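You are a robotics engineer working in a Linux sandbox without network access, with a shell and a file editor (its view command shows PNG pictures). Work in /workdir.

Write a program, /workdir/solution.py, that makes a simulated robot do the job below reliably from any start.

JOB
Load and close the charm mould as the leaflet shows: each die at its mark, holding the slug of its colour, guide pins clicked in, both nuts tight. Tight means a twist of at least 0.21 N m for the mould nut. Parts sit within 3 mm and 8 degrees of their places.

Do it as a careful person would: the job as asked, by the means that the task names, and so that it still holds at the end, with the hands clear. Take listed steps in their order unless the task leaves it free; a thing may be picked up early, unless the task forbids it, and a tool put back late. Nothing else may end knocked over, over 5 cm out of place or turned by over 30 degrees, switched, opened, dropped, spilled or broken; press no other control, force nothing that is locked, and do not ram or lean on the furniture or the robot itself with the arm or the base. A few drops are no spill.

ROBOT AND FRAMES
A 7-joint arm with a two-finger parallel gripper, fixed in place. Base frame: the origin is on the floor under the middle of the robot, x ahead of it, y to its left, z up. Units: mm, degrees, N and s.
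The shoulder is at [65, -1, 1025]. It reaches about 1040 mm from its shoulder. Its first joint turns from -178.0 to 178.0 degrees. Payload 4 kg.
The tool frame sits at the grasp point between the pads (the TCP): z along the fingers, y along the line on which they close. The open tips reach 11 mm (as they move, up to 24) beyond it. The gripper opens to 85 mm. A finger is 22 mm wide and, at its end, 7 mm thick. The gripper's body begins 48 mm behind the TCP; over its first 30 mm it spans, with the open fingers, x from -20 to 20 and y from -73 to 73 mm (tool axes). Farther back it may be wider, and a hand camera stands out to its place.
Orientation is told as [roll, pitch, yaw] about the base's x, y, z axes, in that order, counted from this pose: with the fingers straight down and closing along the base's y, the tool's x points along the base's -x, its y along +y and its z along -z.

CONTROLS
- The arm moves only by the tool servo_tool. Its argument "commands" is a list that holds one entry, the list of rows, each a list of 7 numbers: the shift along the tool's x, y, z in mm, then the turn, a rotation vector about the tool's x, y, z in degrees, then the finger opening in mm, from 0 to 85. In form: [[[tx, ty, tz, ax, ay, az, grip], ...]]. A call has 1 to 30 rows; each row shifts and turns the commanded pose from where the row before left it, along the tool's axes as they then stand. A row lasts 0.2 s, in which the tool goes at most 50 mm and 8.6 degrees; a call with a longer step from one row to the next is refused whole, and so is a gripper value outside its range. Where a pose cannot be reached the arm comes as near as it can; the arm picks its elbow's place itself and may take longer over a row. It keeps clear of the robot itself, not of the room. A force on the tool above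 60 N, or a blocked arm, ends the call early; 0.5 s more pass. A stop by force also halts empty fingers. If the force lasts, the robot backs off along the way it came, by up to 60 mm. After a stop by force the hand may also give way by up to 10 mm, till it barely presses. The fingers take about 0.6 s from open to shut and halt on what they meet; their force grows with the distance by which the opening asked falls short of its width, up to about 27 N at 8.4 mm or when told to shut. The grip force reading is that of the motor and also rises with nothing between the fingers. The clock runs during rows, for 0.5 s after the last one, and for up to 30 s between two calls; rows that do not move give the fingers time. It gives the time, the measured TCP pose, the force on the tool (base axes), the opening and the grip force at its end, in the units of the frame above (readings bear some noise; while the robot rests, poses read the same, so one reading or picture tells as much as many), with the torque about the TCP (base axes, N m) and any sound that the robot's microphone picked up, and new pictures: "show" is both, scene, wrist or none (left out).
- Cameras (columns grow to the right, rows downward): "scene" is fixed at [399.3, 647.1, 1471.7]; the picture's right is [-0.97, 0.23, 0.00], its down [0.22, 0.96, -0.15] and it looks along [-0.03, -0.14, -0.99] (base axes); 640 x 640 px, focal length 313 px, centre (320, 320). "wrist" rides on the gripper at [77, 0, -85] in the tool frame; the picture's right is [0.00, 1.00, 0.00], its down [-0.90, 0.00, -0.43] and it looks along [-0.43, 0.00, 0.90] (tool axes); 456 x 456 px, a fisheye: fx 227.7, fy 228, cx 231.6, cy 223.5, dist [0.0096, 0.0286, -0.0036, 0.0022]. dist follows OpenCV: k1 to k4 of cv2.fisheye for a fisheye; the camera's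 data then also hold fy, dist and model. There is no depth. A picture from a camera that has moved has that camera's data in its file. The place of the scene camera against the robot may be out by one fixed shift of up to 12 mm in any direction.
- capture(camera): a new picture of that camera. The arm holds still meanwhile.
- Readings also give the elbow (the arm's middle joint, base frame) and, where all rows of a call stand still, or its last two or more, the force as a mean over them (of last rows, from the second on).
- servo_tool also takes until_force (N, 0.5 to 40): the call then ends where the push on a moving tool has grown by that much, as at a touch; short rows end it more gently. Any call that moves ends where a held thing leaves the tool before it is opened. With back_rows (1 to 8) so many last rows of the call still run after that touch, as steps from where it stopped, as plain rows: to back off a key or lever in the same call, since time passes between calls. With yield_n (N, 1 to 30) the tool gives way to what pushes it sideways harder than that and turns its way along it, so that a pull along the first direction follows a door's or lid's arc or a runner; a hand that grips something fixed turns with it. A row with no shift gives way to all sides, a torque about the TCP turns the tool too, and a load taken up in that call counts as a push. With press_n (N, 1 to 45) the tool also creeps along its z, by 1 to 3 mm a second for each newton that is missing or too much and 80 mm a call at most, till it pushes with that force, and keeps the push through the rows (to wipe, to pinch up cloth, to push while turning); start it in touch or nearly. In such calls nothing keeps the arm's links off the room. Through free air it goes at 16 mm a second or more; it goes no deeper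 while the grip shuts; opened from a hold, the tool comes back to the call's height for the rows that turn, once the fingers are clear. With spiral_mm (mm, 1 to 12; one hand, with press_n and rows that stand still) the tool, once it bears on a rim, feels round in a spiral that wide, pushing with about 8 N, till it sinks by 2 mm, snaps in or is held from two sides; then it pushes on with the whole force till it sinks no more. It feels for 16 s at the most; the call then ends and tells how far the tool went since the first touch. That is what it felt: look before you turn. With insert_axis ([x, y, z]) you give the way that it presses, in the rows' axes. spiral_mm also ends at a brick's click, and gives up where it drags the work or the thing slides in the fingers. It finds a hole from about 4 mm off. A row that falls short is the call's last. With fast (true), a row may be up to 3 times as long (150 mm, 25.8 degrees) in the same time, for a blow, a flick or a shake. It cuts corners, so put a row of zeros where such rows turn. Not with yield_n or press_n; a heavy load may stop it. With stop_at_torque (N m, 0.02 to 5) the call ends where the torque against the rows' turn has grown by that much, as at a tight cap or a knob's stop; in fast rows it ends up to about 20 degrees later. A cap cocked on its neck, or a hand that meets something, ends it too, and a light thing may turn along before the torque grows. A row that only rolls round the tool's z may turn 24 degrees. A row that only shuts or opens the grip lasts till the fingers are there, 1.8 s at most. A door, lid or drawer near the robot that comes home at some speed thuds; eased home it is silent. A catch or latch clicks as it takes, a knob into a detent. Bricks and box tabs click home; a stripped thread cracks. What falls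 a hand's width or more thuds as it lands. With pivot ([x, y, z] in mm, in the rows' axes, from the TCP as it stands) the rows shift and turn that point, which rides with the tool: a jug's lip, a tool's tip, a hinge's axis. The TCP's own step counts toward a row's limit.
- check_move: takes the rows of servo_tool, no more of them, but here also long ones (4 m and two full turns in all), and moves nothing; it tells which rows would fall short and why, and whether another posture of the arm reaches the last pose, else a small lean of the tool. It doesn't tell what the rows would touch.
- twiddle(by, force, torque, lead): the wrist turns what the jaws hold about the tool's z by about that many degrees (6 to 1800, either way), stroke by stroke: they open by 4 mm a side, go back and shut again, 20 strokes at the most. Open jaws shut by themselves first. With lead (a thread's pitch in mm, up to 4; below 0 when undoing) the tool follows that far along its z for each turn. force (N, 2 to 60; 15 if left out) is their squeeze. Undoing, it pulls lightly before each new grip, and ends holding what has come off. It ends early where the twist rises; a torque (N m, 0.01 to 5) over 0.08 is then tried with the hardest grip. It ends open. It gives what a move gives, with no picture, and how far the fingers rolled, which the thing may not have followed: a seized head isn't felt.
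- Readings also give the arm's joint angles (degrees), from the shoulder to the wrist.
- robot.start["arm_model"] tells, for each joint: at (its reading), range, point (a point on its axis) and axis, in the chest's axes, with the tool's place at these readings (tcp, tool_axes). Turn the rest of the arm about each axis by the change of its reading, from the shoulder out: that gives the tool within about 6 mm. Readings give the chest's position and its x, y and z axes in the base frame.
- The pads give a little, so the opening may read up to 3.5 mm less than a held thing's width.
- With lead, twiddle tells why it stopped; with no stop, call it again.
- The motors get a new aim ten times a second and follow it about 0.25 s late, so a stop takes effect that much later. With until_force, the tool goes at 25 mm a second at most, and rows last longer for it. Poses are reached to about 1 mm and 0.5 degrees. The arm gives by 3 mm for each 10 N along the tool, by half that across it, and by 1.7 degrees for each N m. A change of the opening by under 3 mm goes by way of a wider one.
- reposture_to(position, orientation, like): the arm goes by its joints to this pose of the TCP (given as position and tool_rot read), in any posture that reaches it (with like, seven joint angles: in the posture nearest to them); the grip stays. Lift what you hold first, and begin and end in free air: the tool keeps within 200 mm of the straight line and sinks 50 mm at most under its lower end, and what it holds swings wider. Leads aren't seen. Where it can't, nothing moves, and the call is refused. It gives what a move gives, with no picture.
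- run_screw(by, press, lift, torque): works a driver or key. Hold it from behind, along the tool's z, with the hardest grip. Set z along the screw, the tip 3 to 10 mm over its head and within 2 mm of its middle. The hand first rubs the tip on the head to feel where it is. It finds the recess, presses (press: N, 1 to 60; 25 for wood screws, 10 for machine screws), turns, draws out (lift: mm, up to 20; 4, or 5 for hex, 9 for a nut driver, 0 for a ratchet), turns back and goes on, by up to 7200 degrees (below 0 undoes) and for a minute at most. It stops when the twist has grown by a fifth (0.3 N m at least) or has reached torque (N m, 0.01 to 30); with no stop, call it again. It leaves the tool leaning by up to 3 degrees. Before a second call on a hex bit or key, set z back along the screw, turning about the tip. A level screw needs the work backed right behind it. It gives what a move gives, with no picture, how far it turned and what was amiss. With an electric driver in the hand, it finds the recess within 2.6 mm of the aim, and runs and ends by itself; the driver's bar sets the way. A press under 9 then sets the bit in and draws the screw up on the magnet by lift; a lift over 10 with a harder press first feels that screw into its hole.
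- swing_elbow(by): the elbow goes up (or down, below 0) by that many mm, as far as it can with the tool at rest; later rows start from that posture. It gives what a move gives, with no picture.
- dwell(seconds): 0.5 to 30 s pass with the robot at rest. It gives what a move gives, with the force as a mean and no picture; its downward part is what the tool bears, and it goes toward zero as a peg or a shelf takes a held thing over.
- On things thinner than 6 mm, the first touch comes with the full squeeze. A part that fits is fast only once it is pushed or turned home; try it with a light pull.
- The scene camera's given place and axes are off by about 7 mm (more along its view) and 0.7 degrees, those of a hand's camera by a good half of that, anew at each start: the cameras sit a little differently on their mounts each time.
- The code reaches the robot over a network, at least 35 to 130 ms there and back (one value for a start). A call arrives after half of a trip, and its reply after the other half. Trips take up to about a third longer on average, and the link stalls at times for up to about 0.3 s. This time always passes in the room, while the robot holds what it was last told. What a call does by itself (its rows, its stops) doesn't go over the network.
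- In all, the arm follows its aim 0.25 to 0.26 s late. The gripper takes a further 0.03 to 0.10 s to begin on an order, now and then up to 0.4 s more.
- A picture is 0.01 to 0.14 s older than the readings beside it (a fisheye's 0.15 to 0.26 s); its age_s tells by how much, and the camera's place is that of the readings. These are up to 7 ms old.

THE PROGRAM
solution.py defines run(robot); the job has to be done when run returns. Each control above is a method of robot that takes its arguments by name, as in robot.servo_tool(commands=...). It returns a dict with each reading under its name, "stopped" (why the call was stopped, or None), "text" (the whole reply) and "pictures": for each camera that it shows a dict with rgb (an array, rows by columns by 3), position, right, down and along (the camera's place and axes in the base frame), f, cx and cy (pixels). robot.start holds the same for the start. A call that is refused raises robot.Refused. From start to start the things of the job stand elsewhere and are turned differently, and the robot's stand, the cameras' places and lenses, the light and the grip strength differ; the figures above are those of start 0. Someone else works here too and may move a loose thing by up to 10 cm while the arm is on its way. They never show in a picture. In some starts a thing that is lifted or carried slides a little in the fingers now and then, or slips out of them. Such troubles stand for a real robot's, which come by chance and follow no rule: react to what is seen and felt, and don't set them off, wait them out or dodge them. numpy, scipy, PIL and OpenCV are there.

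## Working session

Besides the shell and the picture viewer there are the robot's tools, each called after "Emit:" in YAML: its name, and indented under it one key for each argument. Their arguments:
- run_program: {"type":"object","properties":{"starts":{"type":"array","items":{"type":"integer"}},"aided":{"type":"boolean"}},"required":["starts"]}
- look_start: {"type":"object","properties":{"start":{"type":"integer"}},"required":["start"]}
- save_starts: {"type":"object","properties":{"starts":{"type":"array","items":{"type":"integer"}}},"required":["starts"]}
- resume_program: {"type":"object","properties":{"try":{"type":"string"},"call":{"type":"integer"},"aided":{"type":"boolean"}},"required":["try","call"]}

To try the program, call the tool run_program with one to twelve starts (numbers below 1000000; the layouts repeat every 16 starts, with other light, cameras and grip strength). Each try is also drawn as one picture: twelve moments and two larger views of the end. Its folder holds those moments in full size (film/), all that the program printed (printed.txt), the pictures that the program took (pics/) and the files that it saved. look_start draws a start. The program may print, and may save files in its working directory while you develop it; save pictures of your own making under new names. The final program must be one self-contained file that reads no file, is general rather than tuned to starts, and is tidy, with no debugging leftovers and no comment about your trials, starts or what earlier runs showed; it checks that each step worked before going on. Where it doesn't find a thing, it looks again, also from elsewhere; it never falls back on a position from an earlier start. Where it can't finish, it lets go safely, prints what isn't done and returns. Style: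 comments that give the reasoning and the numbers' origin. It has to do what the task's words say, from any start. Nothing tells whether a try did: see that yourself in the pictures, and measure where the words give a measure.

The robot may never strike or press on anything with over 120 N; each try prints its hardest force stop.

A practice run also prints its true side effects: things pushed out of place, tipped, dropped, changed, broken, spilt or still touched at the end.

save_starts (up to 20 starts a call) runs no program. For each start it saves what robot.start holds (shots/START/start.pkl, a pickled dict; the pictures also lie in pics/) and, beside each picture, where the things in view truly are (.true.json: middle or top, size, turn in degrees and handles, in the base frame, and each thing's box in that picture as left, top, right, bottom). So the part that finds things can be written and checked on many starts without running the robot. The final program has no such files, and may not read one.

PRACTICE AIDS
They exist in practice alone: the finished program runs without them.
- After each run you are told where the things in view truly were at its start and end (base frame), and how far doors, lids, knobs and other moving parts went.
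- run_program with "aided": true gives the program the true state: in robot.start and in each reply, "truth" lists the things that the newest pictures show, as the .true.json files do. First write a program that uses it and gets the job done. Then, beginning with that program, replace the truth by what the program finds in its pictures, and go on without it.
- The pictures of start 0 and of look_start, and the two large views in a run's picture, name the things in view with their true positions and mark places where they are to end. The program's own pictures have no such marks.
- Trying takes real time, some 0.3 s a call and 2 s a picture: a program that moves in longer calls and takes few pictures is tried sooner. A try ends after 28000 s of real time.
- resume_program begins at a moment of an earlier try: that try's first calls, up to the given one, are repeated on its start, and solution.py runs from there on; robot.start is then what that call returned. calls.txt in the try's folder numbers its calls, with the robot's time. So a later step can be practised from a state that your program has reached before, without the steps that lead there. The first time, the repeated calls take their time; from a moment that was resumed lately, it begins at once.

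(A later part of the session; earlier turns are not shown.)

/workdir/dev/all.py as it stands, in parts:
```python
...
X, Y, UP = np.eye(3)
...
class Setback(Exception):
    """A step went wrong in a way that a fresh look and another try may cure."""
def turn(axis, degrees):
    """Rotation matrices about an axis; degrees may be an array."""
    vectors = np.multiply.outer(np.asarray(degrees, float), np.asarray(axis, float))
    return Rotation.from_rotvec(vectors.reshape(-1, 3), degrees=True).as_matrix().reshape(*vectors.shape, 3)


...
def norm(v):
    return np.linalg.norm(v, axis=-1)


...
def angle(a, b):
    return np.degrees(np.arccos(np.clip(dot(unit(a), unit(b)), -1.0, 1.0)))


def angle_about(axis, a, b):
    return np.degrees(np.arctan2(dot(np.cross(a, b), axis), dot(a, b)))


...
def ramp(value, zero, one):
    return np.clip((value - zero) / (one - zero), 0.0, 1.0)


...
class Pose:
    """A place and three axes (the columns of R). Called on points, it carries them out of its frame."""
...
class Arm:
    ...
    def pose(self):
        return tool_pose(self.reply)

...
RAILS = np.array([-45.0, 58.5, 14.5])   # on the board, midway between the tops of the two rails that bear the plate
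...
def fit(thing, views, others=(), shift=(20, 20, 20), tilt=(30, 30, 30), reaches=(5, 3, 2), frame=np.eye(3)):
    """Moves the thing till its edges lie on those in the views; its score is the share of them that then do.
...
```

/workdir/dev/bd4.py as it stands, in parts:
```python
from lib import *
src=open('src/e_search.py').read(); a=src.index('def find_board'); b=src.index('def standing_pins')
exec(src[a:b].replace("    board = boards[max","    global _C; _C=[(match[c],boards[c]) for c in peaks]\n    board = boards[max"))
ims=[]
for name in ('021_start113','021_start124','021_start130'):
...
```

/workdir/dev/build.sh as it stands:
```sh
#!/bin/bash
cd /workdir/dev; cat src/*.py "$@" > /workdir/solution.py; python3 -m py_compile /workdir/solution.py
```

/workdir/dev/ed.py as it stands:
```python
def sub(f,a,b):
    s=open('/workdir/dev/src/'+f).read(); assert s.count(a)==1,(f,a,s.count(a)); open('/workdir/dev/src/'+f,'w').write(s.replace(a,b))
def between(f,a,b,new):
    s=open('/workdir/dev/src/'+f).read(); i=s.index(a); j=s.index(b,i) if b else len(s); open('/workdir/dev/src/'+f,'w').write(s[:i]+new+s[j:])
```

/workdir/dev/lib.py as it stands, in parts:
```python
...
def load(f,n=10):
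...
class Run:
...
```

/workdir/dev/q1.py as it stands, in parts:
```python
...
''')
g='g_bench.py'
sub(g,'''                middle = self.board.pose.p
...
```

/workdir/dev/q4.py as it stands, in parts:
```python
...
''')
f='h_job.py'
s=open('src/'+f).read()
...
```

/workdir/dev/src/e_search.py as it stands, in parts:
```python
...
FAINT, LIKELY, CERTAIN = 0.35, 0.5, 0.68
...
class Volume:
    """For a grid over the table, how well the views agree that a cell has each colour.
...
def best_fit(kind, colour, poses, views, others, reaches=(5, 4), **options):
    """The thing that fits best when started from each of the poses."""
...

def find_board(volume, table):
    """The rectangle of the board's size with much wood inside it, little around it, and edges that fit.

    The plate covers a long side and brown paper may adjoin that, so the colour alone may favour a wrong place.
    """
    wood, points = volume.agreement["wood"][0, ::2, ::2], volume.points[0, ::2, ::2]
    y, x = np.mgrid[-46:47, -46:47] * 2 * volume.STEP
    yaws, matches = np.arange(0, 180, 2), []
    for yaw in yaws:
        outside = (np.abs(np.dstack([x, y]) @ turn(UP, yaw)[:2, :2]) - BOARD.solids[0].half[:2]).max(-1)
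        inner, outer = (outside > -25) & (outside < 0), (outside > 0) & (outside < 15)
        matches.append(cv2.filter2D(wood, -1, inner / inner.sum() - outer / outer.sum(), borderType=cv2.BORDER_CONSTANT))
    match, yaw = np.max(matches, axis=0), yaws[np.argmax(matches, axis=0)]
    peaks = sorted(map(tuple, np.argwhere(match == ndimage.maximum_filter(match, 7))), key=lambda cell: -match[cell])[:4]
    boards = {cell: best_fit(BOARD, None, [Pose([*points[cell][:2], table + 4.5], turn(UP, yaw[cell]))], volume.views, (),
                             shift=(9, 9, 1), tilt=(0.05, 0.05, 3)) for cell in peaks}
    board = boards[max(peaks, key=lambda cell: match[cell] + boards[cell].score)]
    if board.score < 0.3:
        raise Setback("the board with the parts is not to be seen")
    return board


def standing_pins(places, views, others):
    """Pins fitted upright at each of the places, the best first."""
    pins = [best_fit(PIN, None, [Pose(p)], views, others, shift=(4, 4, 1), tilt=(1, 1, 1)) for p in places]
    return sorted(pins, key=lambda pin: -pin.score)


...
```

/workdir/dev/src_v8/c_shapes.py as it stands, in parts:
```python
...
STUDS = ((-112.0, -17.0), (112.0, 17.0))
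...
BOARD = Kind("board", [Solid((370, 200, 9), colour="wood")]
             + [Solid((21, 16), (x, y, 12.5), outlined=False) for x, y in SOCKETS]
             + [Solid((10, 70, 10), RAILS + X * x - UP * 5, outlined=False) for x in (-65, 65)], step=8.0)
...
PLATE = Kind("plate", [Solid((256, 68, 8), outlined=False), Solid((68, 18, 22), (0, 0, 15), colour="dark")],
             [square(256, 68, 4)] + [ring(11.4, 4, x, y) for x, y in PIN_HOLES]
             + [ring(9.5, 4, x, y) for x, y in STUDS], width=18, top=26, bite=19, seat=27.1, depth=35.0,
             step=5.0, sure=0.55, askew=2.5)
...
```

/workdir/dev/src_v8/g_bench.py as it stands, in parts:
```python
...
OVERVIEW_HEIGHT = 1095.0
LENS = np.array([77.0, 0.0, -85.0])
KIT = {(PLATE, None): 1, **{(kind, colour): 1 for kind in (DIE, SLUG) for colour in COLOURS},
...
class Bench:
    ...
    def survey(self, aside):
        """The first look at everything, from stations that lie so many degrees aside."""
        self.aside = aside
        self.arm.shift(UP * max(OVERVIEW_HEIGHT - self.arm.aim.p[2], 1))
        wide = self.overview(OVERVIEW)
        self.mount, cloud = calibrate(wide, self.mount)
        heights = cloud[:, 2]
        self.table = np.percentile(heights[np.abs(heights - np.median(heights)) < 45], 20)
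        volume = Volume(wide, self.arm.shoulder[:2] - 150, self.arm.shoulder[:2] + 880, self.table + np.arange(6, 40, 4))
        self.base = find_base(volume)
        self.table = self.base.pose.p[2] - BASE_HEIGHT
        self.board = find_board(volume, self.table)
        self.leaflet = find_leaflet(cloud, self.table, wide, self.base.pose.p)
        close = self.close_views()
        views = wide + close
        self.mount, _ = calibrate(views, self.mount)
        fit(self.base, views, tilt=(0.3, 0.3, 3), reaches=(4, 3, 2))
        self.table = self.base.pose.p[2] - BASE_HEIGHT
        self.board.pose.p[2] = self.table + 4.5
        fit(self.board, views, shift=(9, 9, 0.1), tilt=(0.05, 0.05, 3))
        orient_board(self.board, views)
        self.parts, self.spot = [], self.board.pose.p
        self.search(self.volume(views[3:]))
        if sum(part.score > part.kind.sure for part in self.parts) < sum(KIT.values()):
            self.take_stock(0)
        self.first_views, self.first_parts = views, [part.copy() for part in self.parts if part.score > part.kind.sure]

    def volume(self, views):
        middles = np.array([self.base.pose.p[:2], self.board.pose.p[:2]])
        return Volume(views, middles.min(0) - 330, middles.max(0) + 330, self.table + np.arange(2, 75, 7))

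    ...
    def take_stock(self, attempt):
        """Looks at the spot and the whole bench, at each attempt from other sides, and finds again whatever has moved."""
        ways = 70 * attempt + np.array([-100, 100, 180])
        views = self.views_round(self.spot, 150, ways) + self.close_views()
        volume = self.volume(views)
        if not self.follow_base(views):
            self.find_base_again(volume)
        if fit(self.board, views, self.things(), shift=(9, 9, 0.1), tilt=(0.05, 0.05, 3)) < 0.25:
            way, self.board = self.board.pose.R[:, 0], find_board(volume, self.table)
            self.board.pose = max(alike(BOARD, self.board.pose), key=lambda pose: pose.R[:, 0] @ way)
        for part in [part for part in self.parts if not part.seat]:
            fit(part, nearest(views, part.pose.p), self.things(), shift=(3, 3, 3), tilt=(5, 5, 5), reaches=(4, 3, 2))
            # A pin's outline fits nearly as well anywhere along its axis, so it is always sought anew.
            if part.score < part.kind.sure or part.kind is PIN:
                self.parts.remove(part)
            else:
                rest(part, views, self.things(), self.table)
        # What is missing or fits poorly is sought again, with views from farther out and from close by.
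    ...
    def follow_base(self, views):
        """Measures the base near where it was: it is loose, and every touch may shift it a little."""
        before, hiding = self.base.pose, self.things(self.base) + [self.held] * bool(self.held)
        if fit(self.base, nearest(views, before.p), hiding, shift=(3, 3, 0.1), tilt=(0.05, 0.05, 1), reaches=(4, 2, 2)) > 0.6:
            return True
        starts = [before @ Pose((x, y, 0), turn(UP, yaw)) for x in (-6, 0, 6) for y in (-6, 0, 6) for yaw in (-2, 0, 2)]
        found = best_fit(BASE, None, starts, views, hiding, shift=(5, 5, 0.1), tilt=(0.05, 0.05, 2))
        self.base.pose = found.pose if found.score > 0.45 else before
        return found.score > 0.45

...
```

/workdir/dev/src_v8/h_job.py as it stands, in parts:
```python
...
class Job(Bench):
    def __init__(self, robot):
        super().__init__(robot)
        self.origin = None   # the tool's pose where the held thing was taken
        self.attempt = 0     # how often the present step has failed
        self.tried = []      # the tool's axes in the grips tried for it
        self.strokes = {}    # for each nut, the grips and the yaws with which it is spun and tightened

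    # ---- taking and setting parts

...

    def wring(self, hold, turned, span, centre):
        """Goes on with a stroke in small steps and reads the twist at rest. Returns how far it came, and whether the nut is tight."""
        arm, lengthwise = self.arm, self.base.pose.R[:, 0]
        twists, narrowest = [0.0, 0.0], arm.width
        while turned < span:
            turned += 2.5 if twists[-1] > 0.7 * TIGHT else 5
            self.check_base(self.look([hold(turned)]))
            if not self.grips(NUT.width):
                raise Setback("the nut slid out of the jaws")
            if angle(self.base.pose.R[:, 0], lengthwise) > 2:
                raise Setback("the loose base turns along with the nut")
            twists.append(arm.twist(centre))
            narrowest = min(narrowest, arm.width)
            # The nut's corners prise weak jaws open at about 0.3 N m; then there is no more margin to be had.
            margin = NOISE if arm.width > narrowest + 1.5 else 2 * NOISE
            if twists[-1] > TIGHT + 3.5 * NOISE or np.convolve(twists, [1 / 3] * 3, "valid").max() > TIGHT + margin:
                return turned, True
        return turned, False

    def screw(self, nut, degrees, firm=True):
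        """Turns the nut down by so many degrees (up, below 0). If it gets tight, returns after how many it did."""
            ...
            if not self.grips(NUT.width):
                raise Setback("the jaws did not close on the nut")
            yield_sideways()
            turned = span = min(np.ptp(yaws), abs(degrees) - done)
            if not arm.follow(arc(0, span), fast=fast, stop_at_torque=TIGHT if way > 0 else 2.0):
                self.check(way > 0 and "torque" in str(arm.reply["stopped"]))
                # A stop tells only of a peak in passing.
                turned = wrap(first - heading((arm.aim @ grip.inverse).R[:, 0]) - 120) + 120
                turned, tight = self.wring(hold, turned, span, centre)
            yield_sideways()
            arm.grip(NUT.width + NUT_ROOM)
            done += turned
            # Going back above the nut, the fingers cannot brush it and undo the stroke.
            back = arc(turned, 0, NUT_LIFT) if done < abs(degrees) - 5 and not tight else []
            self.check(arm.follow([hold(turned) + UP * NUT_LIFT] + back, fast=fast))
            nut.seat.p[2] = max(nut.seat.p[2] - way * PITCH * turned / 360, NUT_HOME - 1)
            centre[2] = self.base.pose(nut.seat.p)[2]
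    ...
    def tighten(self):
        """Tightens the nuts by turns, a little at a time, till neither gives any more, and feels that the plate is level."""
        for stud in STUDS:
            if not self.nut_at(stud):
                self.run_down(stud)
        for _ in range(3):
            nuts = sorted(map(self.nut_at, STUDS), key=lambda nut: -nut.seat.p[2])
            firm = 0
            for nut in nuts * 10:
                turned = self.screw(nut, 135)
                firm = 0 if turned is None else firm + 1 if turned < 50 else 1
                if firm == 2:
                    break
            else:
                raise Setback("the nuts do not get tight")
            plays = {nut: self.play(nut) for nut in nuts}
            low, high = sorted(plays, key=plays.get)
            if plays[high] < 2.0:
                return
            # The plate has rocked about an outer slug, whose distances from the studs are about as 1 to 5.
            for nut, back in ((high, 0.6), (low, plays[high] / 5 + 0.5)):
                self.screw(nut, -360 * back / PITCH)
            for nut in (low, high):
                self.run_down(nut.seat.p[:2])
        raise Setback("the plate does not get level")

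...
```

```bash
cd /workdir/dev; cat > bd6.py <<'E'
from lib import *
D={**pickle.load(open('bd5_0.pkl','rb')),**pickle.load(open('bd5_1.pkl','rb'))}
y,x=np.mgrid[-50:51,-50:51]*5.
def kernels(var):
    for yaw in range(0,180 if var=='A' else 360,3):
        L=np.dstack([x,y])@turn(UP,yaw)[:2,:2]
        outside=(np.abs(L)-[185,100]).max(-1); plate=(np.abs(L-RAILS[:2])-[133,45]).max(-1)<0
        inner,outer=(outside>-25)&(outside<0),(outside>0)&(outside<15)
        if var=='B': inner&=~plate
        if var=='C': inner=(outside<0)&~plate
        if var=='D': inner=(outside<0)&~plate; outer=outer|plate&(outside<0)
        if var=='E': inner&=~plate; outer=outer|plate&(outside<0)
        yield np.float32(inner/inner.sum()-outer/outer.sum())
for var in 'ABCDE':
    K=list(kernels(var)); res=[]
    for name,(W,pts,p,R,sh) in list(D.items())[::2]+[(n,D[n]) for n in D if '124' in n]:
        row=[]
        for w in W:
            m=np.max([cv2.filter2D(w,-1,k,borderType=cv2.BORDER_CONSTANT) for k in K],0); d=norm((pts-p)[...,:2])
            row+=[m[d<10].max()-m[(d>25)&(d<130)].max(), m[d<10].max()-m[d>130].max()]
        res.append(row)
    print(var,'min',np.min(res,0),'mean',np.mean(res,0),flush=True)
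E
python3 bd6.py
```

```text
A min [ 0.01  0.04 -0.01 -0.09 -0.03 -0.05] mean [ 0.17  0.12  0.11 -0.    0.1   0.05]
B min [-0.    0.09 -0.02 -0.06 -0.04  0.04] mean [0.18 0.2  0.12 0.05 0.11 0.13]
C min [ 0.06  0.02  0.05 -0.12  0.05 -0.02] mean [ 0.14  0.08  0.08 -0.04  0.11  0.04]
D min [-0.01 -0.02  0.05 -0.08  0.04 -0.04] mean [0.07 0.06 0.08 0.01 0.09 0.05]
E min [-0.05 -0.02 -0.07 -0.04 -0.07 -0.03] mean [0.07 0.13 0.04 0.06 0.03 0.07]
```

```bash
cd /workdir/dev; python3 - <<'E'
from ed import *
between('e_search.py','def find_board(volume, table):','def standing_pins', '''def find_board(volume, table, centre, reach):
    """The rectangle of the board's size with much wood inside it, little around it, and edges that fit.

    Brown paper looks like wood, so places beyond the reach from the centre count less. The plate's place is left out.
    """
    top = np.abs(volume.points[:, 0, 0, 2] - table - 8).argmin()
    wood, points = volume.agreement["wood"][top, ::2, ::2], volume.points[top, ::2, ::2]
    window = np.dstack(np.mgrid[-46:47, -46:47][::-1]) * 2 * volume.STEP
    yaws, matches = np.arange(0, 360, 3), []
    for yaw in yaws:
        local = window @ turn(UP, yaw)[:2, :2]
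        outside = (np.abs(local) - BOARD.solids[0].half[:2]).max(-1)
        inner = (outside < 0) & ((np.abs(local - RAILS[:2]) - PLATE.solids[0].half[:2]).max(-1) > 8)
        outer = (outside > 0) & (outside < 15)
        matches.append(cv2.filter2D(wood, -1, inner / inner.sum() - outer / outer.sum(), borderType=cv2.BORDER_CONSTANT))
    match = np.max(matches, axis=0) - ramp(norm((points - centre)[..., :2]), reach, reach + 300)
    yaws = yaws[np.argmax(matches, axis=0)]
    peaks = sorted(map(tuple, np.argwhere(match == ndimage.maximum_filter(match, 7))), key=lambda cell: -match[cell])[:4]
    boards = {cell: best_fit(BOARD, None, [Pose([*points[cell][:2], table + 4.5], turn(UP, yaws[cell]))], volume.views, (),
                             shift=(9, 9, 1), tilt=(0.05, 0.05, 3)) for cell in peaks}
    return boards[max(peaks, key=lambda cell: match[cell] + boards[cell].score)]


''')
sub('g_bench.py','''        self.board = find_board(volume, self.table)
        self.leaflet''','''        self.board = find_board(volume, self.table, self.arm.shoulder, HANDY)
        if self.board.score < FAINT:
            raise Setback("the board with the parts is not to be seen")
        self.leaflet''')
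sub('g_bench.py','''tilt=(0.05, 0.05, 3)) < 0.25:
            way, self.board = self.board.pose.R[:, 0], find_board(volume, self.table)
''','''tilt=(0.05, 0.05, 3)) < 0.4:
            way, self.board = self.board.pose.R[:, 0], find_board(volume, self.table, self.board.pose.p, 100)
''')
sub('g_bench.py','''LENS = np.array''','''HANDY = 620.0     # with the fingers down, the arm serves the whole board if its middle is about this near to the shoulder
LENS = np.array''')
E
sed -n 84,93p src/c_shapes.py
cat > bd3.py <<'E'
from lib import *
src=open('src/e_search.py').read(); a=src.index('def find_board'); b=src.index('def standing_pins')
exec(src[a:b].replace("    return boards[max","    global _C; _C=[(match[c],boards[c]) for c in peaks]\n    return boards[max"))
D={**pickle.load(open('bd5_0.pkl','rb')),**pickle.load(open('bd5_1.pkl','rb'))}
for name in sorted(D)[int(sys.argv[1])::2]:
    r=Run(name); V=r.survey(); _,_,p,R,sh=D[name]
    o=name+f' L{int(name.split("start")[1])%16}'
    for views,zs,c,reach in ((V[:7],[6.,10.],sh,HANDY),(V[7:],[2.,9.],p+[50,-50,0],100)):
        vol=Volume(views,np.array([-85,-150.]),np.array([945,880.]),r.table+np.array(zs))
        bd=find_board(vol,r.table,c,reach)
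        ok=[m+b.score for m,b in _C if norm(b.pose.p-p)<8]; bad=[m+b.score for m,b in _C if norm(b.pose.p-p)>=8]
        o+=f' |{max(ok,default=0)-max(bad,default=0):.2f} s{bd.score:.2f}'
    print(o[9:],end='; ',flush=True)
E
(python3 bd3.py 0 > bd0.txt & python3 bd3.py 1 > bd1.txt; wait); cat bd0.txt bd1.txt
```

```text
DIE = Kind("die", [Solid((31.6, 31.6, 23), colour="own", bevel=0.4)], [ring(22.6, 11.5)], width=32, top=11.5, bite=10.5,
           seat=1.6, depth=10.0)
SLUG = Kind("slug", [Solid((20.5, 15), colour="own", bevel=1.4)], width=20.6, top=7.5, bite=8.5, seat=15.6, depth=5.0, step=2.0)
PIN = Kind("pin", [Solid((10, 56), bevel=1.2)], [ring(7.6, 28), ring(7.6, -28)], width=10, top=28, bite=20, seat=18.6, depth=10.0,
           sure=0.5, askew=5.0)
PLATE = Kind("plate", [Solid((256, 68, 8), outlined=False), Solid((68, 18, 22), (0, 0, 15), colour="dark")],
             [square(256, 68, 4)] + [ring(11.4, 4, x, y) for x, y in PIN_HOLES]
             + [ring(9.5, 4, x, y) for x, y in STUDS], width=18, top=26, bite=19, seat=27.1, depth=35.0,
             step=5.0, sure=0.55, askew=2.5)
COLLAR = Kind("collar", [Solid((19, 10), colour="dark", bevel=0.8)], width=19.6, top=5, bite=8.5, seat=36.1, depth=27.0, step=2.0)
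48 L0 |0.42 s0.55 |0.44 s0.57; 53 L5 |0.36 s0.59 |0.37 s0.54; 56 L8 |0.45 s0.69 |0.40 s0.56; 64 L0 |0.43 s0.55 |0.49 s0.57; 69 L5 |0.35 s0.59 |0.37 s0.52; 72 L8 |0.51 s0.68 |0.41 s0.54; 81 L1 |0.51 s0.66 |0.45 s0.54; 86 L6 |0.52 s0.64 |0.49 s0.54; 91 L11 |0.51 s0.65 |0.48 s0.57; 100 L4 |0.49 s0.63 |0.47 s0.59; 106 L10 |0.49 s0.68 |0.39 s0.57; 109 L13 |0.57 s0.67 |0.42 s0.59; 111 L15 |0.47 s0.67 |0.39 s0.55; 118 L6 |0.53 s0.66 |0.49 s0.54; 122 L10 |0.48 s0.61 |0.36 s0.52; 112 L0 |0.46 s0.60 |0.45 s0.58; 114 L2 |0.45 s0.60 |0.41 s0.56; 120 L8 |0.51 s0.66 |0.42 s0.55; 113 L1 |0.68 s0.68 |0.42 s0.52; 124 L12 |0.16 s0.52 |0.31 s0.52; 134 L6 |0.48 s0.59 |0.48 s0.51; 50 L2 |0.42 s0.57 |0.43 s0.55; 54 L6 |0.52 s0.65 |0.48 s0.55; 62 L14 |0.33 s0.63 |0.34 s0.56; 66 L2 |0.46 s0.59 |0.47 s0.58; 70 L6 |0.51 s0.60 |0.50 s0.53; 78 L14 |0.48 s0.67 |0.35 s0.57; 82 L2 |0.47 s0.60 |0.45 s0.58; 89 L9 |0.36 s0.55 |0.51 s0.49; 94 L14 |0.43 s0.62 |0.34 s0.55; 103 L7 |0.41 s0.57 |0.39 s0.51; 108 L12 |0.21 s0.54 |0.37 s0.54; 99 L3 |0.41 s0.58 |0.39 s0.53; 115 L3 |0.43 s0.58 |0.38 s0.52; 119 L7 |0.46 s0.60 |0.37 s0.48; 124 L12 |0.15 s0.51 |0.25 s0.51; 113 L1 |0.70 s0.69 |0.41 s0.53; 117 L5 |0.35 s0.58 |0.36 s0.54; 121 L9 |0.37 s0.57 |0.56 s0.53; 118 L6 |0.52 s0.66 |0.48 s0.52; 130 L2 |0.41 s0.56 |0.44 s0.55; 141 L13 |0.52 s0.68 |0.48 s0.57; 
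```

```bash
cd /workdir/dev; python3 - <<'E'
from ed import *
sub('h_job.py','''        self.strokes = {}    # for each nut, the grips and the yaws with which it is spun and tightened
''','''        self.strokes = {}    # for each nut, the grips and the yaws with which it is spun and tightened
        self.hard = set()    # the nuts that are so tight that they would only turn the loose base
''')
sub('h_job.py','def wring(self, hold, turned, span, centre):','def wring(self, nut, hold, turned, span, centre):')
sub('h_job.py','self.wring(hold, turned','self.wring(nut, hold, turned')
sub('h_job.py','''            if angle(self.base.pose.R[:, 0], lengthwise) > 2:
                raise Setback("the loose base turns along with the nut")
''','''            # The base slides at 4.5 N and its middle is 113 mm from the stud, so a nut that turns it holds 0.5 N m.
            if angle_about(-UP, lengthwise, self.base.pose.R[:, 0]) > 2:
                self.hard.add(nut)
                return turned, True
''')
sub('h_job.py','''            firm = 0
            for nut in nuts * 10:
                turned = self.screw(nut, 135)
''','''            firm = 0
            # Every other try begins with the other nut, so that trouble with one does not leave both loose.
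            for nut in (nuts * 10)[self.attempt % 2:]:
                turned = 0 if nut in self.hard else self.screw(nut, 135)
''')
sub('h_job.py','''            # The plate has rocked about an outer slug''','''            self.hard.clear()
            # The plate has rocked about an outer slug''')
sub('g_bench.py','''for yaw in (-2, 0, 2)]
''','''for yaw in (-2, 0, 2)]
        # A tight nut turns it about that stud.
        starts += [before.turned(turn(UP, yaw), before((x, y, 0))) for x, y in STUDS for yaw in (-5, -10)]
''')
E
grep -n "class Thing" -A28 src/c_shapes.py | head -50
for r in ../runs/021_start1*; do awk '/^> screw nut 135/{on=1} /^< screw/{on=0} /^> stock/{on=0} on&&/^  base/{print $NF}' $r/dbg.txt | sed 's/yaw//' | sort -n | awk -v r=${r: -3} '{a[NR]=$1} END{print r, NR, a[1], a[2], a[NR-1], a[NR]}'; done; python3 g5.py 13 2>&1 | tail -5 | cut -c1-300
```

```text
98:class Thing:
99-    def __init__(self, kind, pose, colour=None):
100-        self.kind, self.pose, self.colour = kind, pose, colour
101-        self.score = 0.0
102-        self.seat = None   # its pose in the base's frame, once it is home
103-
104-    def copy(self):
105-        return Thing(self.kind, self.pose, self.colour)
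106-
107-    def __str__(self):
108-        return f"{self.colour} {self.kind.name}" if self.colour else self.kind.name
109-
110-    def distance(self, points):
111-        local = self.pose.inverse(points)
112-        return np.min([solid.distance(local) for solid in self.kind.solids], axis=0)
113-
114-
115-def fingertip(opening):
116-    """How far the tips reach past the TCP: they swing on 57 mm links, 11 mm when open and 24 at most."""
117-    return np.sqrt(57.15 ** 2 - (opening / 2 - 5.8) ** 2) - 33.0
118-
119-
120-def hand_pieces(opening):
121-    """The hand as convex pieces in the tool frame. Each runs between two rectangles (x0, x1, y0, y1, z)."""
122-    inner, tip = opening / 2, fingertip(opening)
123-    pieces = [[(-20, 20, -inner - 31, inner + 31, -48), (-38, 38, -inner - 31, inner + 31, -80)],
124-              [(-58, 44, -44, 44, -85), (-58, 44, -44, 44, -145)],      # coupling and cable box
125-              [(-42, 42, -42, 42, -145), (-42, 42, -42, 42, -310)],     # wrist
126-              [(40, 88, -48, 48, -130), (40, 88, -48, 48, -170)],       # the arm's own camera housing
113 31 -0.6 -0.6 0.5 0.5
118 34 -0.9 -0.8 0.4 1.5
124 43 -0.7 -0.7 0.4 0.5
130 29 -0.2 -0.2 0.2 0.4
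134 38 -0.6 -0.6 0.3 0.5
141 61 -0.8 -0.8 1.0 1.0
13 809 die l12 1s | die l12 0s | die l0 0s | die l0 0s | slu l12 1s | slu l12 1s | slu l0 1s | slu l0 1s | pin l22 2s | pin l0 1s | pla l12 0s | col l22 2s | col l12 1s | nut l22 2s | scr1872 | STROKE l30 90.0 | nut l0 2s | scr1872 | STROKE l0 225.0 | scr135 | scr135 | STROKE l30 90.0 | STROKE l0 22
```

```bash
cd /workdir/dev; python3 - <<'E'
from ed import *
sub('h_job.py','self.base.pose.R[:, 0]) > 2:','self.base.pose.R[:, 0]) > 3:')
E
sed -n 1,83p src/c_shapes.py; sed -n 93,97p src/c_shapes.py; sed -n 120,140p src/c_shapes.py; cat src/d_vision.py
```

```text
# ------------------------------------------------------------------------------------------- shapes

class Solid:
    """A box, or an upright cylinder if it is given two sizes (diameter, height)."""

    def __init__(self, size, at=(0, 0, 0), colour=None, outlined=True, bevel=0.0):
        self.round = len(size) == 2
        self.half = np.array([size[0], size[-2], size[-1]]) / 2
        self.at, self.colour, self.outlined = np.array(at, float), colour, outlined
        rim = ring(2, 0, count=24)[:-1, :2] if self.round else square(2, 2, 0)[:-1, :2]
        corners = np.array([[x, y, z] for z in (-1, 1) for x, y in rim])
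        self.corners = self.at + np.vstack([corners * (self.half - bevel * cut) for cut in (X + Y, UP)])

    def distance(self, points):
        """Negative inside."""
        q = np.abs(points - self.at)
        if self.round:
            return np.maximum(np.hypot(q[..., 0], q[..., 1]) - self.half[0], q[..., 2] - self.half[2])
        return (q - self.half).max(-1)

    def skin(self, step):
        ticks = [np.linspace(-h, h, int(np.ceil(2 * h / step)) + 1) for h in self.half]
        points = np.stack(np.meshgrid(*ticks), -1).reshape(-1, 3) + self.at
        depth = -self.distance(points)
        return points[(depth > -0.3) & (depth < 0.7 * step)]


def ring(diameter, z, x=0.0, y=0.0, count=16):
    a = np.linspace(0, 2 * np.pi, count + 1)
    return np.c_[x + diameter / 2 * np.cos(a), y + diameter / 2 * np.sin(a), z + 0 * a]


def square(length, width, z, x=0.0):
    return np.array([[x + i * length / 2, j * width / 2, z] for i, j in ((1, 1), (-1, 1), (-1, -1), (1, -1), (1, 1))])


def along(line, step):
    """Evenly spaced points on a polyline, and its direction at each."""
    pieces = np.diff(line, axis=0)
    run = np.r_[0, np.cumsum(norm(pieces))]
    count = max(int(run[-1] / step), 8)
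    at = (np.arange(count) + 0.5) * run[-1] / count
    k = np.searchsorted(run, at) - 1
    return line[k] + unit(pieces[k]) * (at - run[k])[:, None], unit(pieces[k])


class Kind:
    """A sort of thing: its solids, the rims drawn on its faces, and how it is gripped.

    width is what the jaws close on, top the upper end of that piece, and bite how far the fingertips
    may reach down it without meeting what the thing stands on or is set into. seat is its height over
    the base's top face when it is home, and depth how far it sinks from the first touch to there.
    sure is the score of a good fit, and askew the tilt that a fit of a level thing may show.
    """

    def __init__(self, name, solids, rims=(), width=0.0, top=0.0, bite=0.0, seat=0.0, depth=0.0, step=3.0, sure=0.65, askew=9.0):
        self.name, self.solids, self.rims, self.step, self.sure, self.askew = name, solids, rims, step, sure, askew
        self.width, self.top, self.bite, self.seat, self.depth = width, top, bite, seat, depth
        self.round = solids[0].round
        self.corners = np.vstack([solid.corners for solid in solids])
        self.radius = norm(self.corners).max()
        self.skin = np.vstack([solid.skin(1.0 if self.radius < 50 else 1.4) for solid in solids])


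# Sizes measured on the kit with the calibrated wrist camera and the jaws. The base's frame lies in its
# top face with the marks toward -y; the plate's in the middle of its slab.
POCKETS = (-72.0, -24.0, 24.0, 72.0)
MARK_Y = -32.5
PIN_HOLES = ((-108.0, 20.0), (108.0, -20.0))
STUDS = ((-112.0, -17.0), (112.0, 17.0))
SOCKETS = ((145.0, 70.0), (145.0, 15.0))
RAILS = np.array([-45.0, 58.5, 14.5])   # on the board, midway between the tops of the two rails that bear the plate
BASE_HEIGHT, STUD_TOP = 25.4, 58.0
COLOURS = ("red", "yellow", "blue", "green")

BASE = Kind("base", [Solid((260, 96, BASE_HEIGHT), (0, 0, -BASE_HEIGHT / 2), outlined=False)]
            + [Solid((8, STUD_TOP), (x, y, STUD_TOP / 2)) for x, y in STUDS],
            [square(260, 96, 0)] + [square(33.4, 33.4, 0, x) for x in POCKETS]
            + [ring(10.5, 0, x, y) for x, y in PIN_HOLES], step=5.0)
BOARD = Kind("board", [Solid((370, 200, 9), colour="wood")]
             + [Solid((21, 16), (x, y, 12.5), outlined=False) for x, y in SOCKETS]
             + [Solid((10, 70, 10), RAILS + X * x - UP * 5, outlined=False) for x in (-65, 65)], step=8.0)
LEAFLET = Kind("leaflet", [Solid((420, 4, 270))], step=12.0)
COLLAR = Kind("collar", [Solid((19, 10), colour="dark", bevel=0.8)], width=19.6, top=5, bite=8.5, seat=36.1, depth=27.0, step=2.0)
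NUT = Kind("nut", [Solid((27.4, 11), colour="brass", bevel=1.8)], [ring(7.6, 5.5), ring(7.6, -5.5)], width=27.4, top=5.5,
           bite=9.5, seat=54.1, depth=9.5, step=2.5)


def hand_pieces(opening):
    """The hand as convex pieces in the tool frame. Each runs between two rectangles (x0, x1, y0, y1, z)."""
    inner, tip = opening / 2, fingertip(opening)
    pieces = [[(-20, 20, -inner - 31, inner + 31, -48), (-38, 38, -inner - 31, inner + 31, -80)],
              [(-58, 44, -44, 44, -85), (-58, 44, -44, 44, -145)],      # coupling and cable box
              [(-42, 42, -42, 42, -145), (-42, 42, -42, 42, -310)],     # wrist
              [(40, 88, -48, 48, -130), (40, 88, -48, 48, -170)],       # the arm's own camera housing
              [(60, 100, -22, 22, -80), (60, 104, -22, 22, -120)]]      # the wrist camera
    for side in (-1, 1):
        knuckle = (-14, 14, side * inner, side * (inner + 31), tip - 47)
        pieces += [[(-11, 11, side * inner, side * (inner + 7), tip), knuckle],
                   [knuckle, (-20, 20, 0, side * (inner + 31), -48)]]
    return [np.array([[[[x, y, z] for y in (y0, y1)] for x in (x0, x1)] for x0, x1, y0, y1, z in piece], float)
            for piece in pieces]


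# ------------------------------------------------------------------------------------------- vision

def colour_maps(rgb):
    """How surely each pixel has each of the kit's colours, from 0 to 1.

    The limits lie between the kit's hues and saturations: wood stays under 0.5 in saturation and brass
    over 0.6; steel and table are nearly colourless and serve for the white balance.
    """
    _, sat, val = cv2.split(cv2.cvtColor(rgb, cv2.COLOR_RGB2HSV))
    neutral = (sat < 0.2) & (val > 0.45) & (val < 0.97)
    if neutral.sum() > 2000:
        cast = rgb[neutral].mean(0)
        rgb = rgb * (cast.mean() / cast) ** 0.7
    hue, sat, val = cv2.split(cv2.cvtColor(cv2.GaussianBlur(rgb, (0, 0), 0.6), cv2.COLOR_RGB2HSV))

    def tint(middle, reach, pale, full):
        return ramp(np.abs(wrap(hue - middle)), reach + 5, reach) * ramp(sat, pale, full) * ramp(val, 0.08, 0.16)

    # Glare pales the yellow parts, but leaves their hue apart from wood's.
    maps = {"red": tint(0, 14, 0.3, 0.45), "blue": tint(221, 14, 0.26, 0.4), "green": tint(128, 26, 0.2, 0.34),
            "yellow": np.maximum(tint(53, 11, 0.44, 0.58), tint(57, 9, 0.22, 0.34)), "brass": tint(39, 9, 0.47, 0.6),
            "wood": tint(37, 10, 0.17, 0.27), "dark": ramp(val, 0.52, 0.2) * ramp(sat * val, 0.16, 0.1)}
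    # A steel pin has no colour of its own; it stands out from the median of its surroundings by being thin.
    root = (np.sqrt(np.clip(rgb, 0, 1)) * 255).astype(np.uint8)
    maps["thin"] = ramp(cv2.GaussianBlur(norm(root - cv2.medianBlur(root, 31).astype(np.float32)), (0, 0), 1.5), 6, 30)
    return {name: (values * 255).astype(np.uint8) for name, values in maps.items()}


class View:
    """One picture of the wrist camera (an OpenCV fisheye)."""

    def __init__(self, reply, mount):
        picture = reply["pictures"]["wrist"]
        self.rgb = picture["rgb"].astype(np.float32) / 255
        self.focal = np.array([picture["f"], picture["fy"]])
        self.centre = np.array([picture["cx"], picture["cy"]])
        self.bend = np.r_[picture["dist"][::-1], 1.0]
        # The TCP reading and the picture's own axes are the steady readings; the mount links them to the lens.
        self.rider = Pose(reply["position"], np.array([picture[key] for key in ("right", "down", "along")]).T)
        self.tool = tool_pose(reply)
        self.camera = self.rider @ mount
        self.maps = colour_maps(self.rgb)
        self.maps["clear"] = self._clear(reply["grip_width"])

    def _clear(self, opening):
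        """Set where a pixel is inside the lens's circle and not on the hand."""
        clear = np.zeros(self.rgb.shape[:2], np.uint8)
        cv2.circle(clear, self.centre.astype(int).tolist(), int(1.08 * self.focal[0]), 1, -1)
        pieces = hand_pieces(opening)
        for piece in [pieces[0], *pieces[-4:]]:
            uv = self.project(self.tool(piece.reshape(-1, 3)))
            cv2.fillConvexPoly(clear, cv2.convexHull(uv.round().astype(np.int32)), 0)
        return cv2.erode(clear, np.ones((5, 5)), borderValue=0) * np.uint8(255)

    def project(self, points):
        q = self.camera.inverse(points)
        across = np.hypot(q[..., 0], q[..., 1]) + 1e-9
        off_axis = np.arctan2(across, q[..., 2])
        return q[..., :2] * (off_axis * np.polyval(self.bend, off_axis ** 2) / across)[..., None] * self.focal + self.centre

    def rays(self, uv):
        """Unit directions in the camera's axes."""
        flat = (uv - self.centre) / self.focal
        off_axis = bent = norm(flat)
        for _ in range(8):
            off_axis = bent / np.polyval(self.bend, off_axis ** 2)
        return np.concatenate([unit(flat) * np.sin(off_axis)[..., None], np.cos(off_axis)[..., None]], -1)

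    def sample(self, name, uv):
        """The named map (or "rgb") at the pixels; uv has the shape (..., n, 2)."""
        image = self.rgb if name == "rgb" else self.maps[name]
        grid = uv.astype(np.float32).reshape(-1, uv.shape[-2], 2)
        values = (cv2.remap(image, grid, None, cv2.INTER_CUBIC) if name == "rgb"
                  else cv2.remap(image, grid, None, cv2.INTER_LINEAR) / np.float32(255))
        return values.reshape(uv.shape[:-1] + image.shape[2:])


def calibrate(views, mount):
    """Gives the views the mount at which matched features' rays meet; returns it and the points where they do.

    The camera's given place is several millimetres off, more than the parts' play.
    """
    sift = cv2.SIFT_create(contrastThreshold=0.015, enable_precise_upscale=True)
    features = []
    for view in views:
        grey = (cv2.cvtColor(view.rgb, cv2.COLOR_RGB2GRAY) * 255).astype(np.uint8)
        mask = cv2.erode(view.maps["clear"], np.ones((13, 13)))
        spots, codes = sift.detectAndCompute(grey, mask)
        if len(spots) > 10:
            features.append((view.rider, view.rays(np.array([spot.pt for spot in spots])), codes))
    matches = [[(rider.p, rider.R, rays[k]) for (rider, rays, _), k in ((a, best.queryIdx), (b, best.trainIdx))]
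               for a, b in itertools.combinations(features, 2) if norm(a[0].p - b[0].p) > 25
               for best, second in cv2.BFMatcher().knnMatch(a[2], b[2], k=2) if best.distance < 0.75 * second.distance]
    if len(matches) < 150:
        raise Setback("too little texture to calibrate the camera")
    place, axes, rays = (np.array([[side[k] for side in match] for match in matches]) for k in range(3))

    def geometry(x):
        eyes = place + axes @ (mount.p + x[:3])
        sights = np.einsum("nkij,nkj->nki", axes, rays @ (turn(x[3:], 1) @ mount.R).T)
        return eyes[:, 0], eyes[:, 1] - eyes[:, 0], sights[:, 0], sights[:, 1]

    def misses(x):
        _, baseline, first, second = geometry(x)
        a, b = np.cross(baseline, first), np.cross(baseline, second)
        return views[0].focal[0] * dot(a, second) / np.sqrt(dot(a, a) + dot(b, b))

    x = np.zeros(6)
    for pixels in (2.0, 0.3):
        x = least_squares(misses, x, loss="cauchy", f_scale=pixels).x
    eye, baseline, first, second = geometry(x)
    across = np.cross(first, second)
    depth = dot(np.cross(baseline, second), across) / dot(across, across)
    good = (np.abs(misses(x)) < 0.6) & (norm(across) > 0.06) & (depth > 80)
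    found = Pose(mount.p + x[:3], turn(x[3:], 1) @ mount.R)
    for view in views:
        view.camera = view.rider @ found
    return found, (eye + first * depth[:, None])[good]


def model_edges(thing, view, others):
    """Points on the thing's outline and rims that the view can see, their directions, and the colour inside."""
    eye = thing.pose.inverse(view.camera.p)
    lines = [(rim, None) for rim in thing.kind.rims]
    for solid in thing.kind.solids:
        if solid.outlined:
            sights = unit(solid.corners - eye)
            flat = sights @ swing(UP, sights.mean(0))
            order = cv2.convexHull((flat[:, :2] / flat[:, 2:]).astype(np.float32), returnPoints=False)[:, 0]
            lines.append((solid.corners[np.r_[order, order[0]]], thing.colour if solid.colour == "own" else solid.colour))
    samples = [along(line, thing.kind.step) for line, _ in lines]
    points = thing.pose(np.vstack([p for p, _ in samples]))
    directions = np.vstack([d for _, d in samples]) @ thing.pose.R.T
    colours = np.concatenate([[colour or ""] * len(p) for (p, _), (_, colour) in zip(samples, lines)])
    lookout = points[:, None] + unit(view.camera.p - points)[:, None] * np.r_[2:20:3, 20:130:7][:, None]
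    seen = (view.sample("clear", view.project(points)) > 0.99) & (thing.distance(lookout).min(1) > -0.5)
    for other in others:
        if other is not thing and norm(other.pose.p - thing.pose.p) < other.kind.radius + thing.kind.radius + 100:
            seen &= other.distance(lookout).min(1) > (-0.5 if other.kind.radius > 50 else 0.3)
    return points[seen], directions[seen], colours[seen]


def picture_edges(view, points, directions, colours, reach):
    """Looks up to reach pixels across each model edge for the picture's edge.

    Returns the normal of the plane through the lens and the edge found, and how distinct that is (0 to 1).
    """
    uv = view.project(points)
    run = unit(view.project(points + directions) - uv)
    out = run[:, ::-1] * [1, -1]
    offsets = np.arange(-reach - 2, reach + 2.1, 0.5)
    across = uv[:, None] + offsets[:, None] * out[:, None]
    profile = np.mean([view.sample("rgb", across + k * run[:, None]) for k in (-1, 0, 1)], axis=0)
    slope = norm(ndimage.gaussian_filter1d(np.sqrt(np.abs(profile)), 1.3, axis=1, order=1))
    weight = np.ones_like(slope)
    for colour in set(colours) - {""}:
        own = view.sample(colour, across[colours == colour])
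        weight[colours == colour, 4:-4] = np.clip(own[:, :-8] - own[:, 8:], 0, 1) * 0.9 + 0.1
    weight *= view.sample("clear", across) > 0.5
    peak = (slope >= np.roll(slope, 1, 1)) & (slope > np.roll(slope, -1, 1)) & (np.abs(offsets) <= reach)
    # Grain makes slopes of about 0.004 a sample, the kit's edges 0.015 and more.
    merit = peak * weight * np.sqrt(slope) * np.exp(-(offsets / reach) ** 2)
    k, rows = merit.argmax(1).clip(1, len(offsets) - 2), np.arange(len(uv))
    before, at, after = slope[rows, k - 1], slope[rows, k], slope[rows, k + 1]
    shift = offsets[k] + 0.25 * (after - before) / (2 * at - before - after + 1e-9)
    sights = view.rays(uv + np.clip(shift, -reach, reach)[:, None] * out) @ view.camera.R.T
    distinct = (merit[rows, k] > 0) * ramp(at, 0.004, 0.012) * ramp(weight[rows, k], -0.4, 0.55)
    return unit(np.cross(sights, directions)), distinct


def fit(thing, views, others=(), shift=(20, 20, 20), tilt=(30, 30, 30), reaches=(5, 3, 2), frame=np.eye(3)):
    """Moves the thing till its edges lie on those in the views; its score is the share of them that then do.

    shift and tilt say how far it may be from its present pose, along and about the frame's axes.
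    """
    start = thing.pose
    stiffness = np.r_[1 / np.array(shift), 1 / np.radians(tilt)]
    thing.score = 0.0
    for reach in reaches:
        found = []
        for view in views:
            points, directions, colours = model_edges(thing, view, others)
            if len(points) >= 6:
                normals, distinct = picture_edges(view, points, directions, colours, reach)
                normals *= (view.focal[0] / norm(points - view.camera.p))[:, None]
                found.append((thing.pose.inverse(points), normals, normals @ view.camera.p, distinct))
        if not found:
            break
        local, normals, offsets, distinct = map(np.concatenate, zip(*found))
        for _ in range(5):
            points = thing.pose(local)
            miss = dot(normals, points) - offsets
            weight = np.sqrt(distinct) / (1 + (miss / (0.45 * reach)) ** 2)
            rows = np.c_[normals @ frame, np.cross(points - thing.pose.p, normals) @ frame] * weight[:, None]
            moved = np.r_[(thing.pose.p - start.p) @ frame, np.radians(rotvec(thing.pose.R @ start.R.T)) @ frame]
            step = np.linalg.solve(rows.T @ rows + np.diag(stiffness ** 2), -rows.T @ (miss * weight) - stiffness ** 2 * moved)
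            thing.pose = Pose(thing.pose.p + frame @ step[:3], turn(frame @ step[3:], np.degrees(1)) @ thing.pose.R)
        thing.score = np.sum(distinct * np.exp(-(miss / 1.0) ** 2)) / (len(miss) + 2)
    return thing.score
```

```bash
cd /workdir/dev; ./build.sh; cp -r src src_v9; wc -l ../solution.py; grep -n -i -E "truth|pickle|open\(|debug|hook|start ?[0-9]" ../solution.py | head; python3 - <<'E'
import ast,re
s=open('/workdir/solution.py').read(); t=ast.parse(s)
names=[n.name for n in ast.walk(t) if isinstance(n,(ast.FunctionDef,ast.ClassDef))]+[x.id for n in t.body if isinstance(n,ast.Assign) for tg in n.targets for x in ast.walk(tg) if isinstance(x,ast.Name)]
print([n for n in names if len(re.findall(r'\b'+n+r'\b',s))<2], max(map(len,s.split('\n'))))
E
```

```text
1822 ../solution.py
['__call__', '__matmul__', '__add__', '__str__'] 139
```

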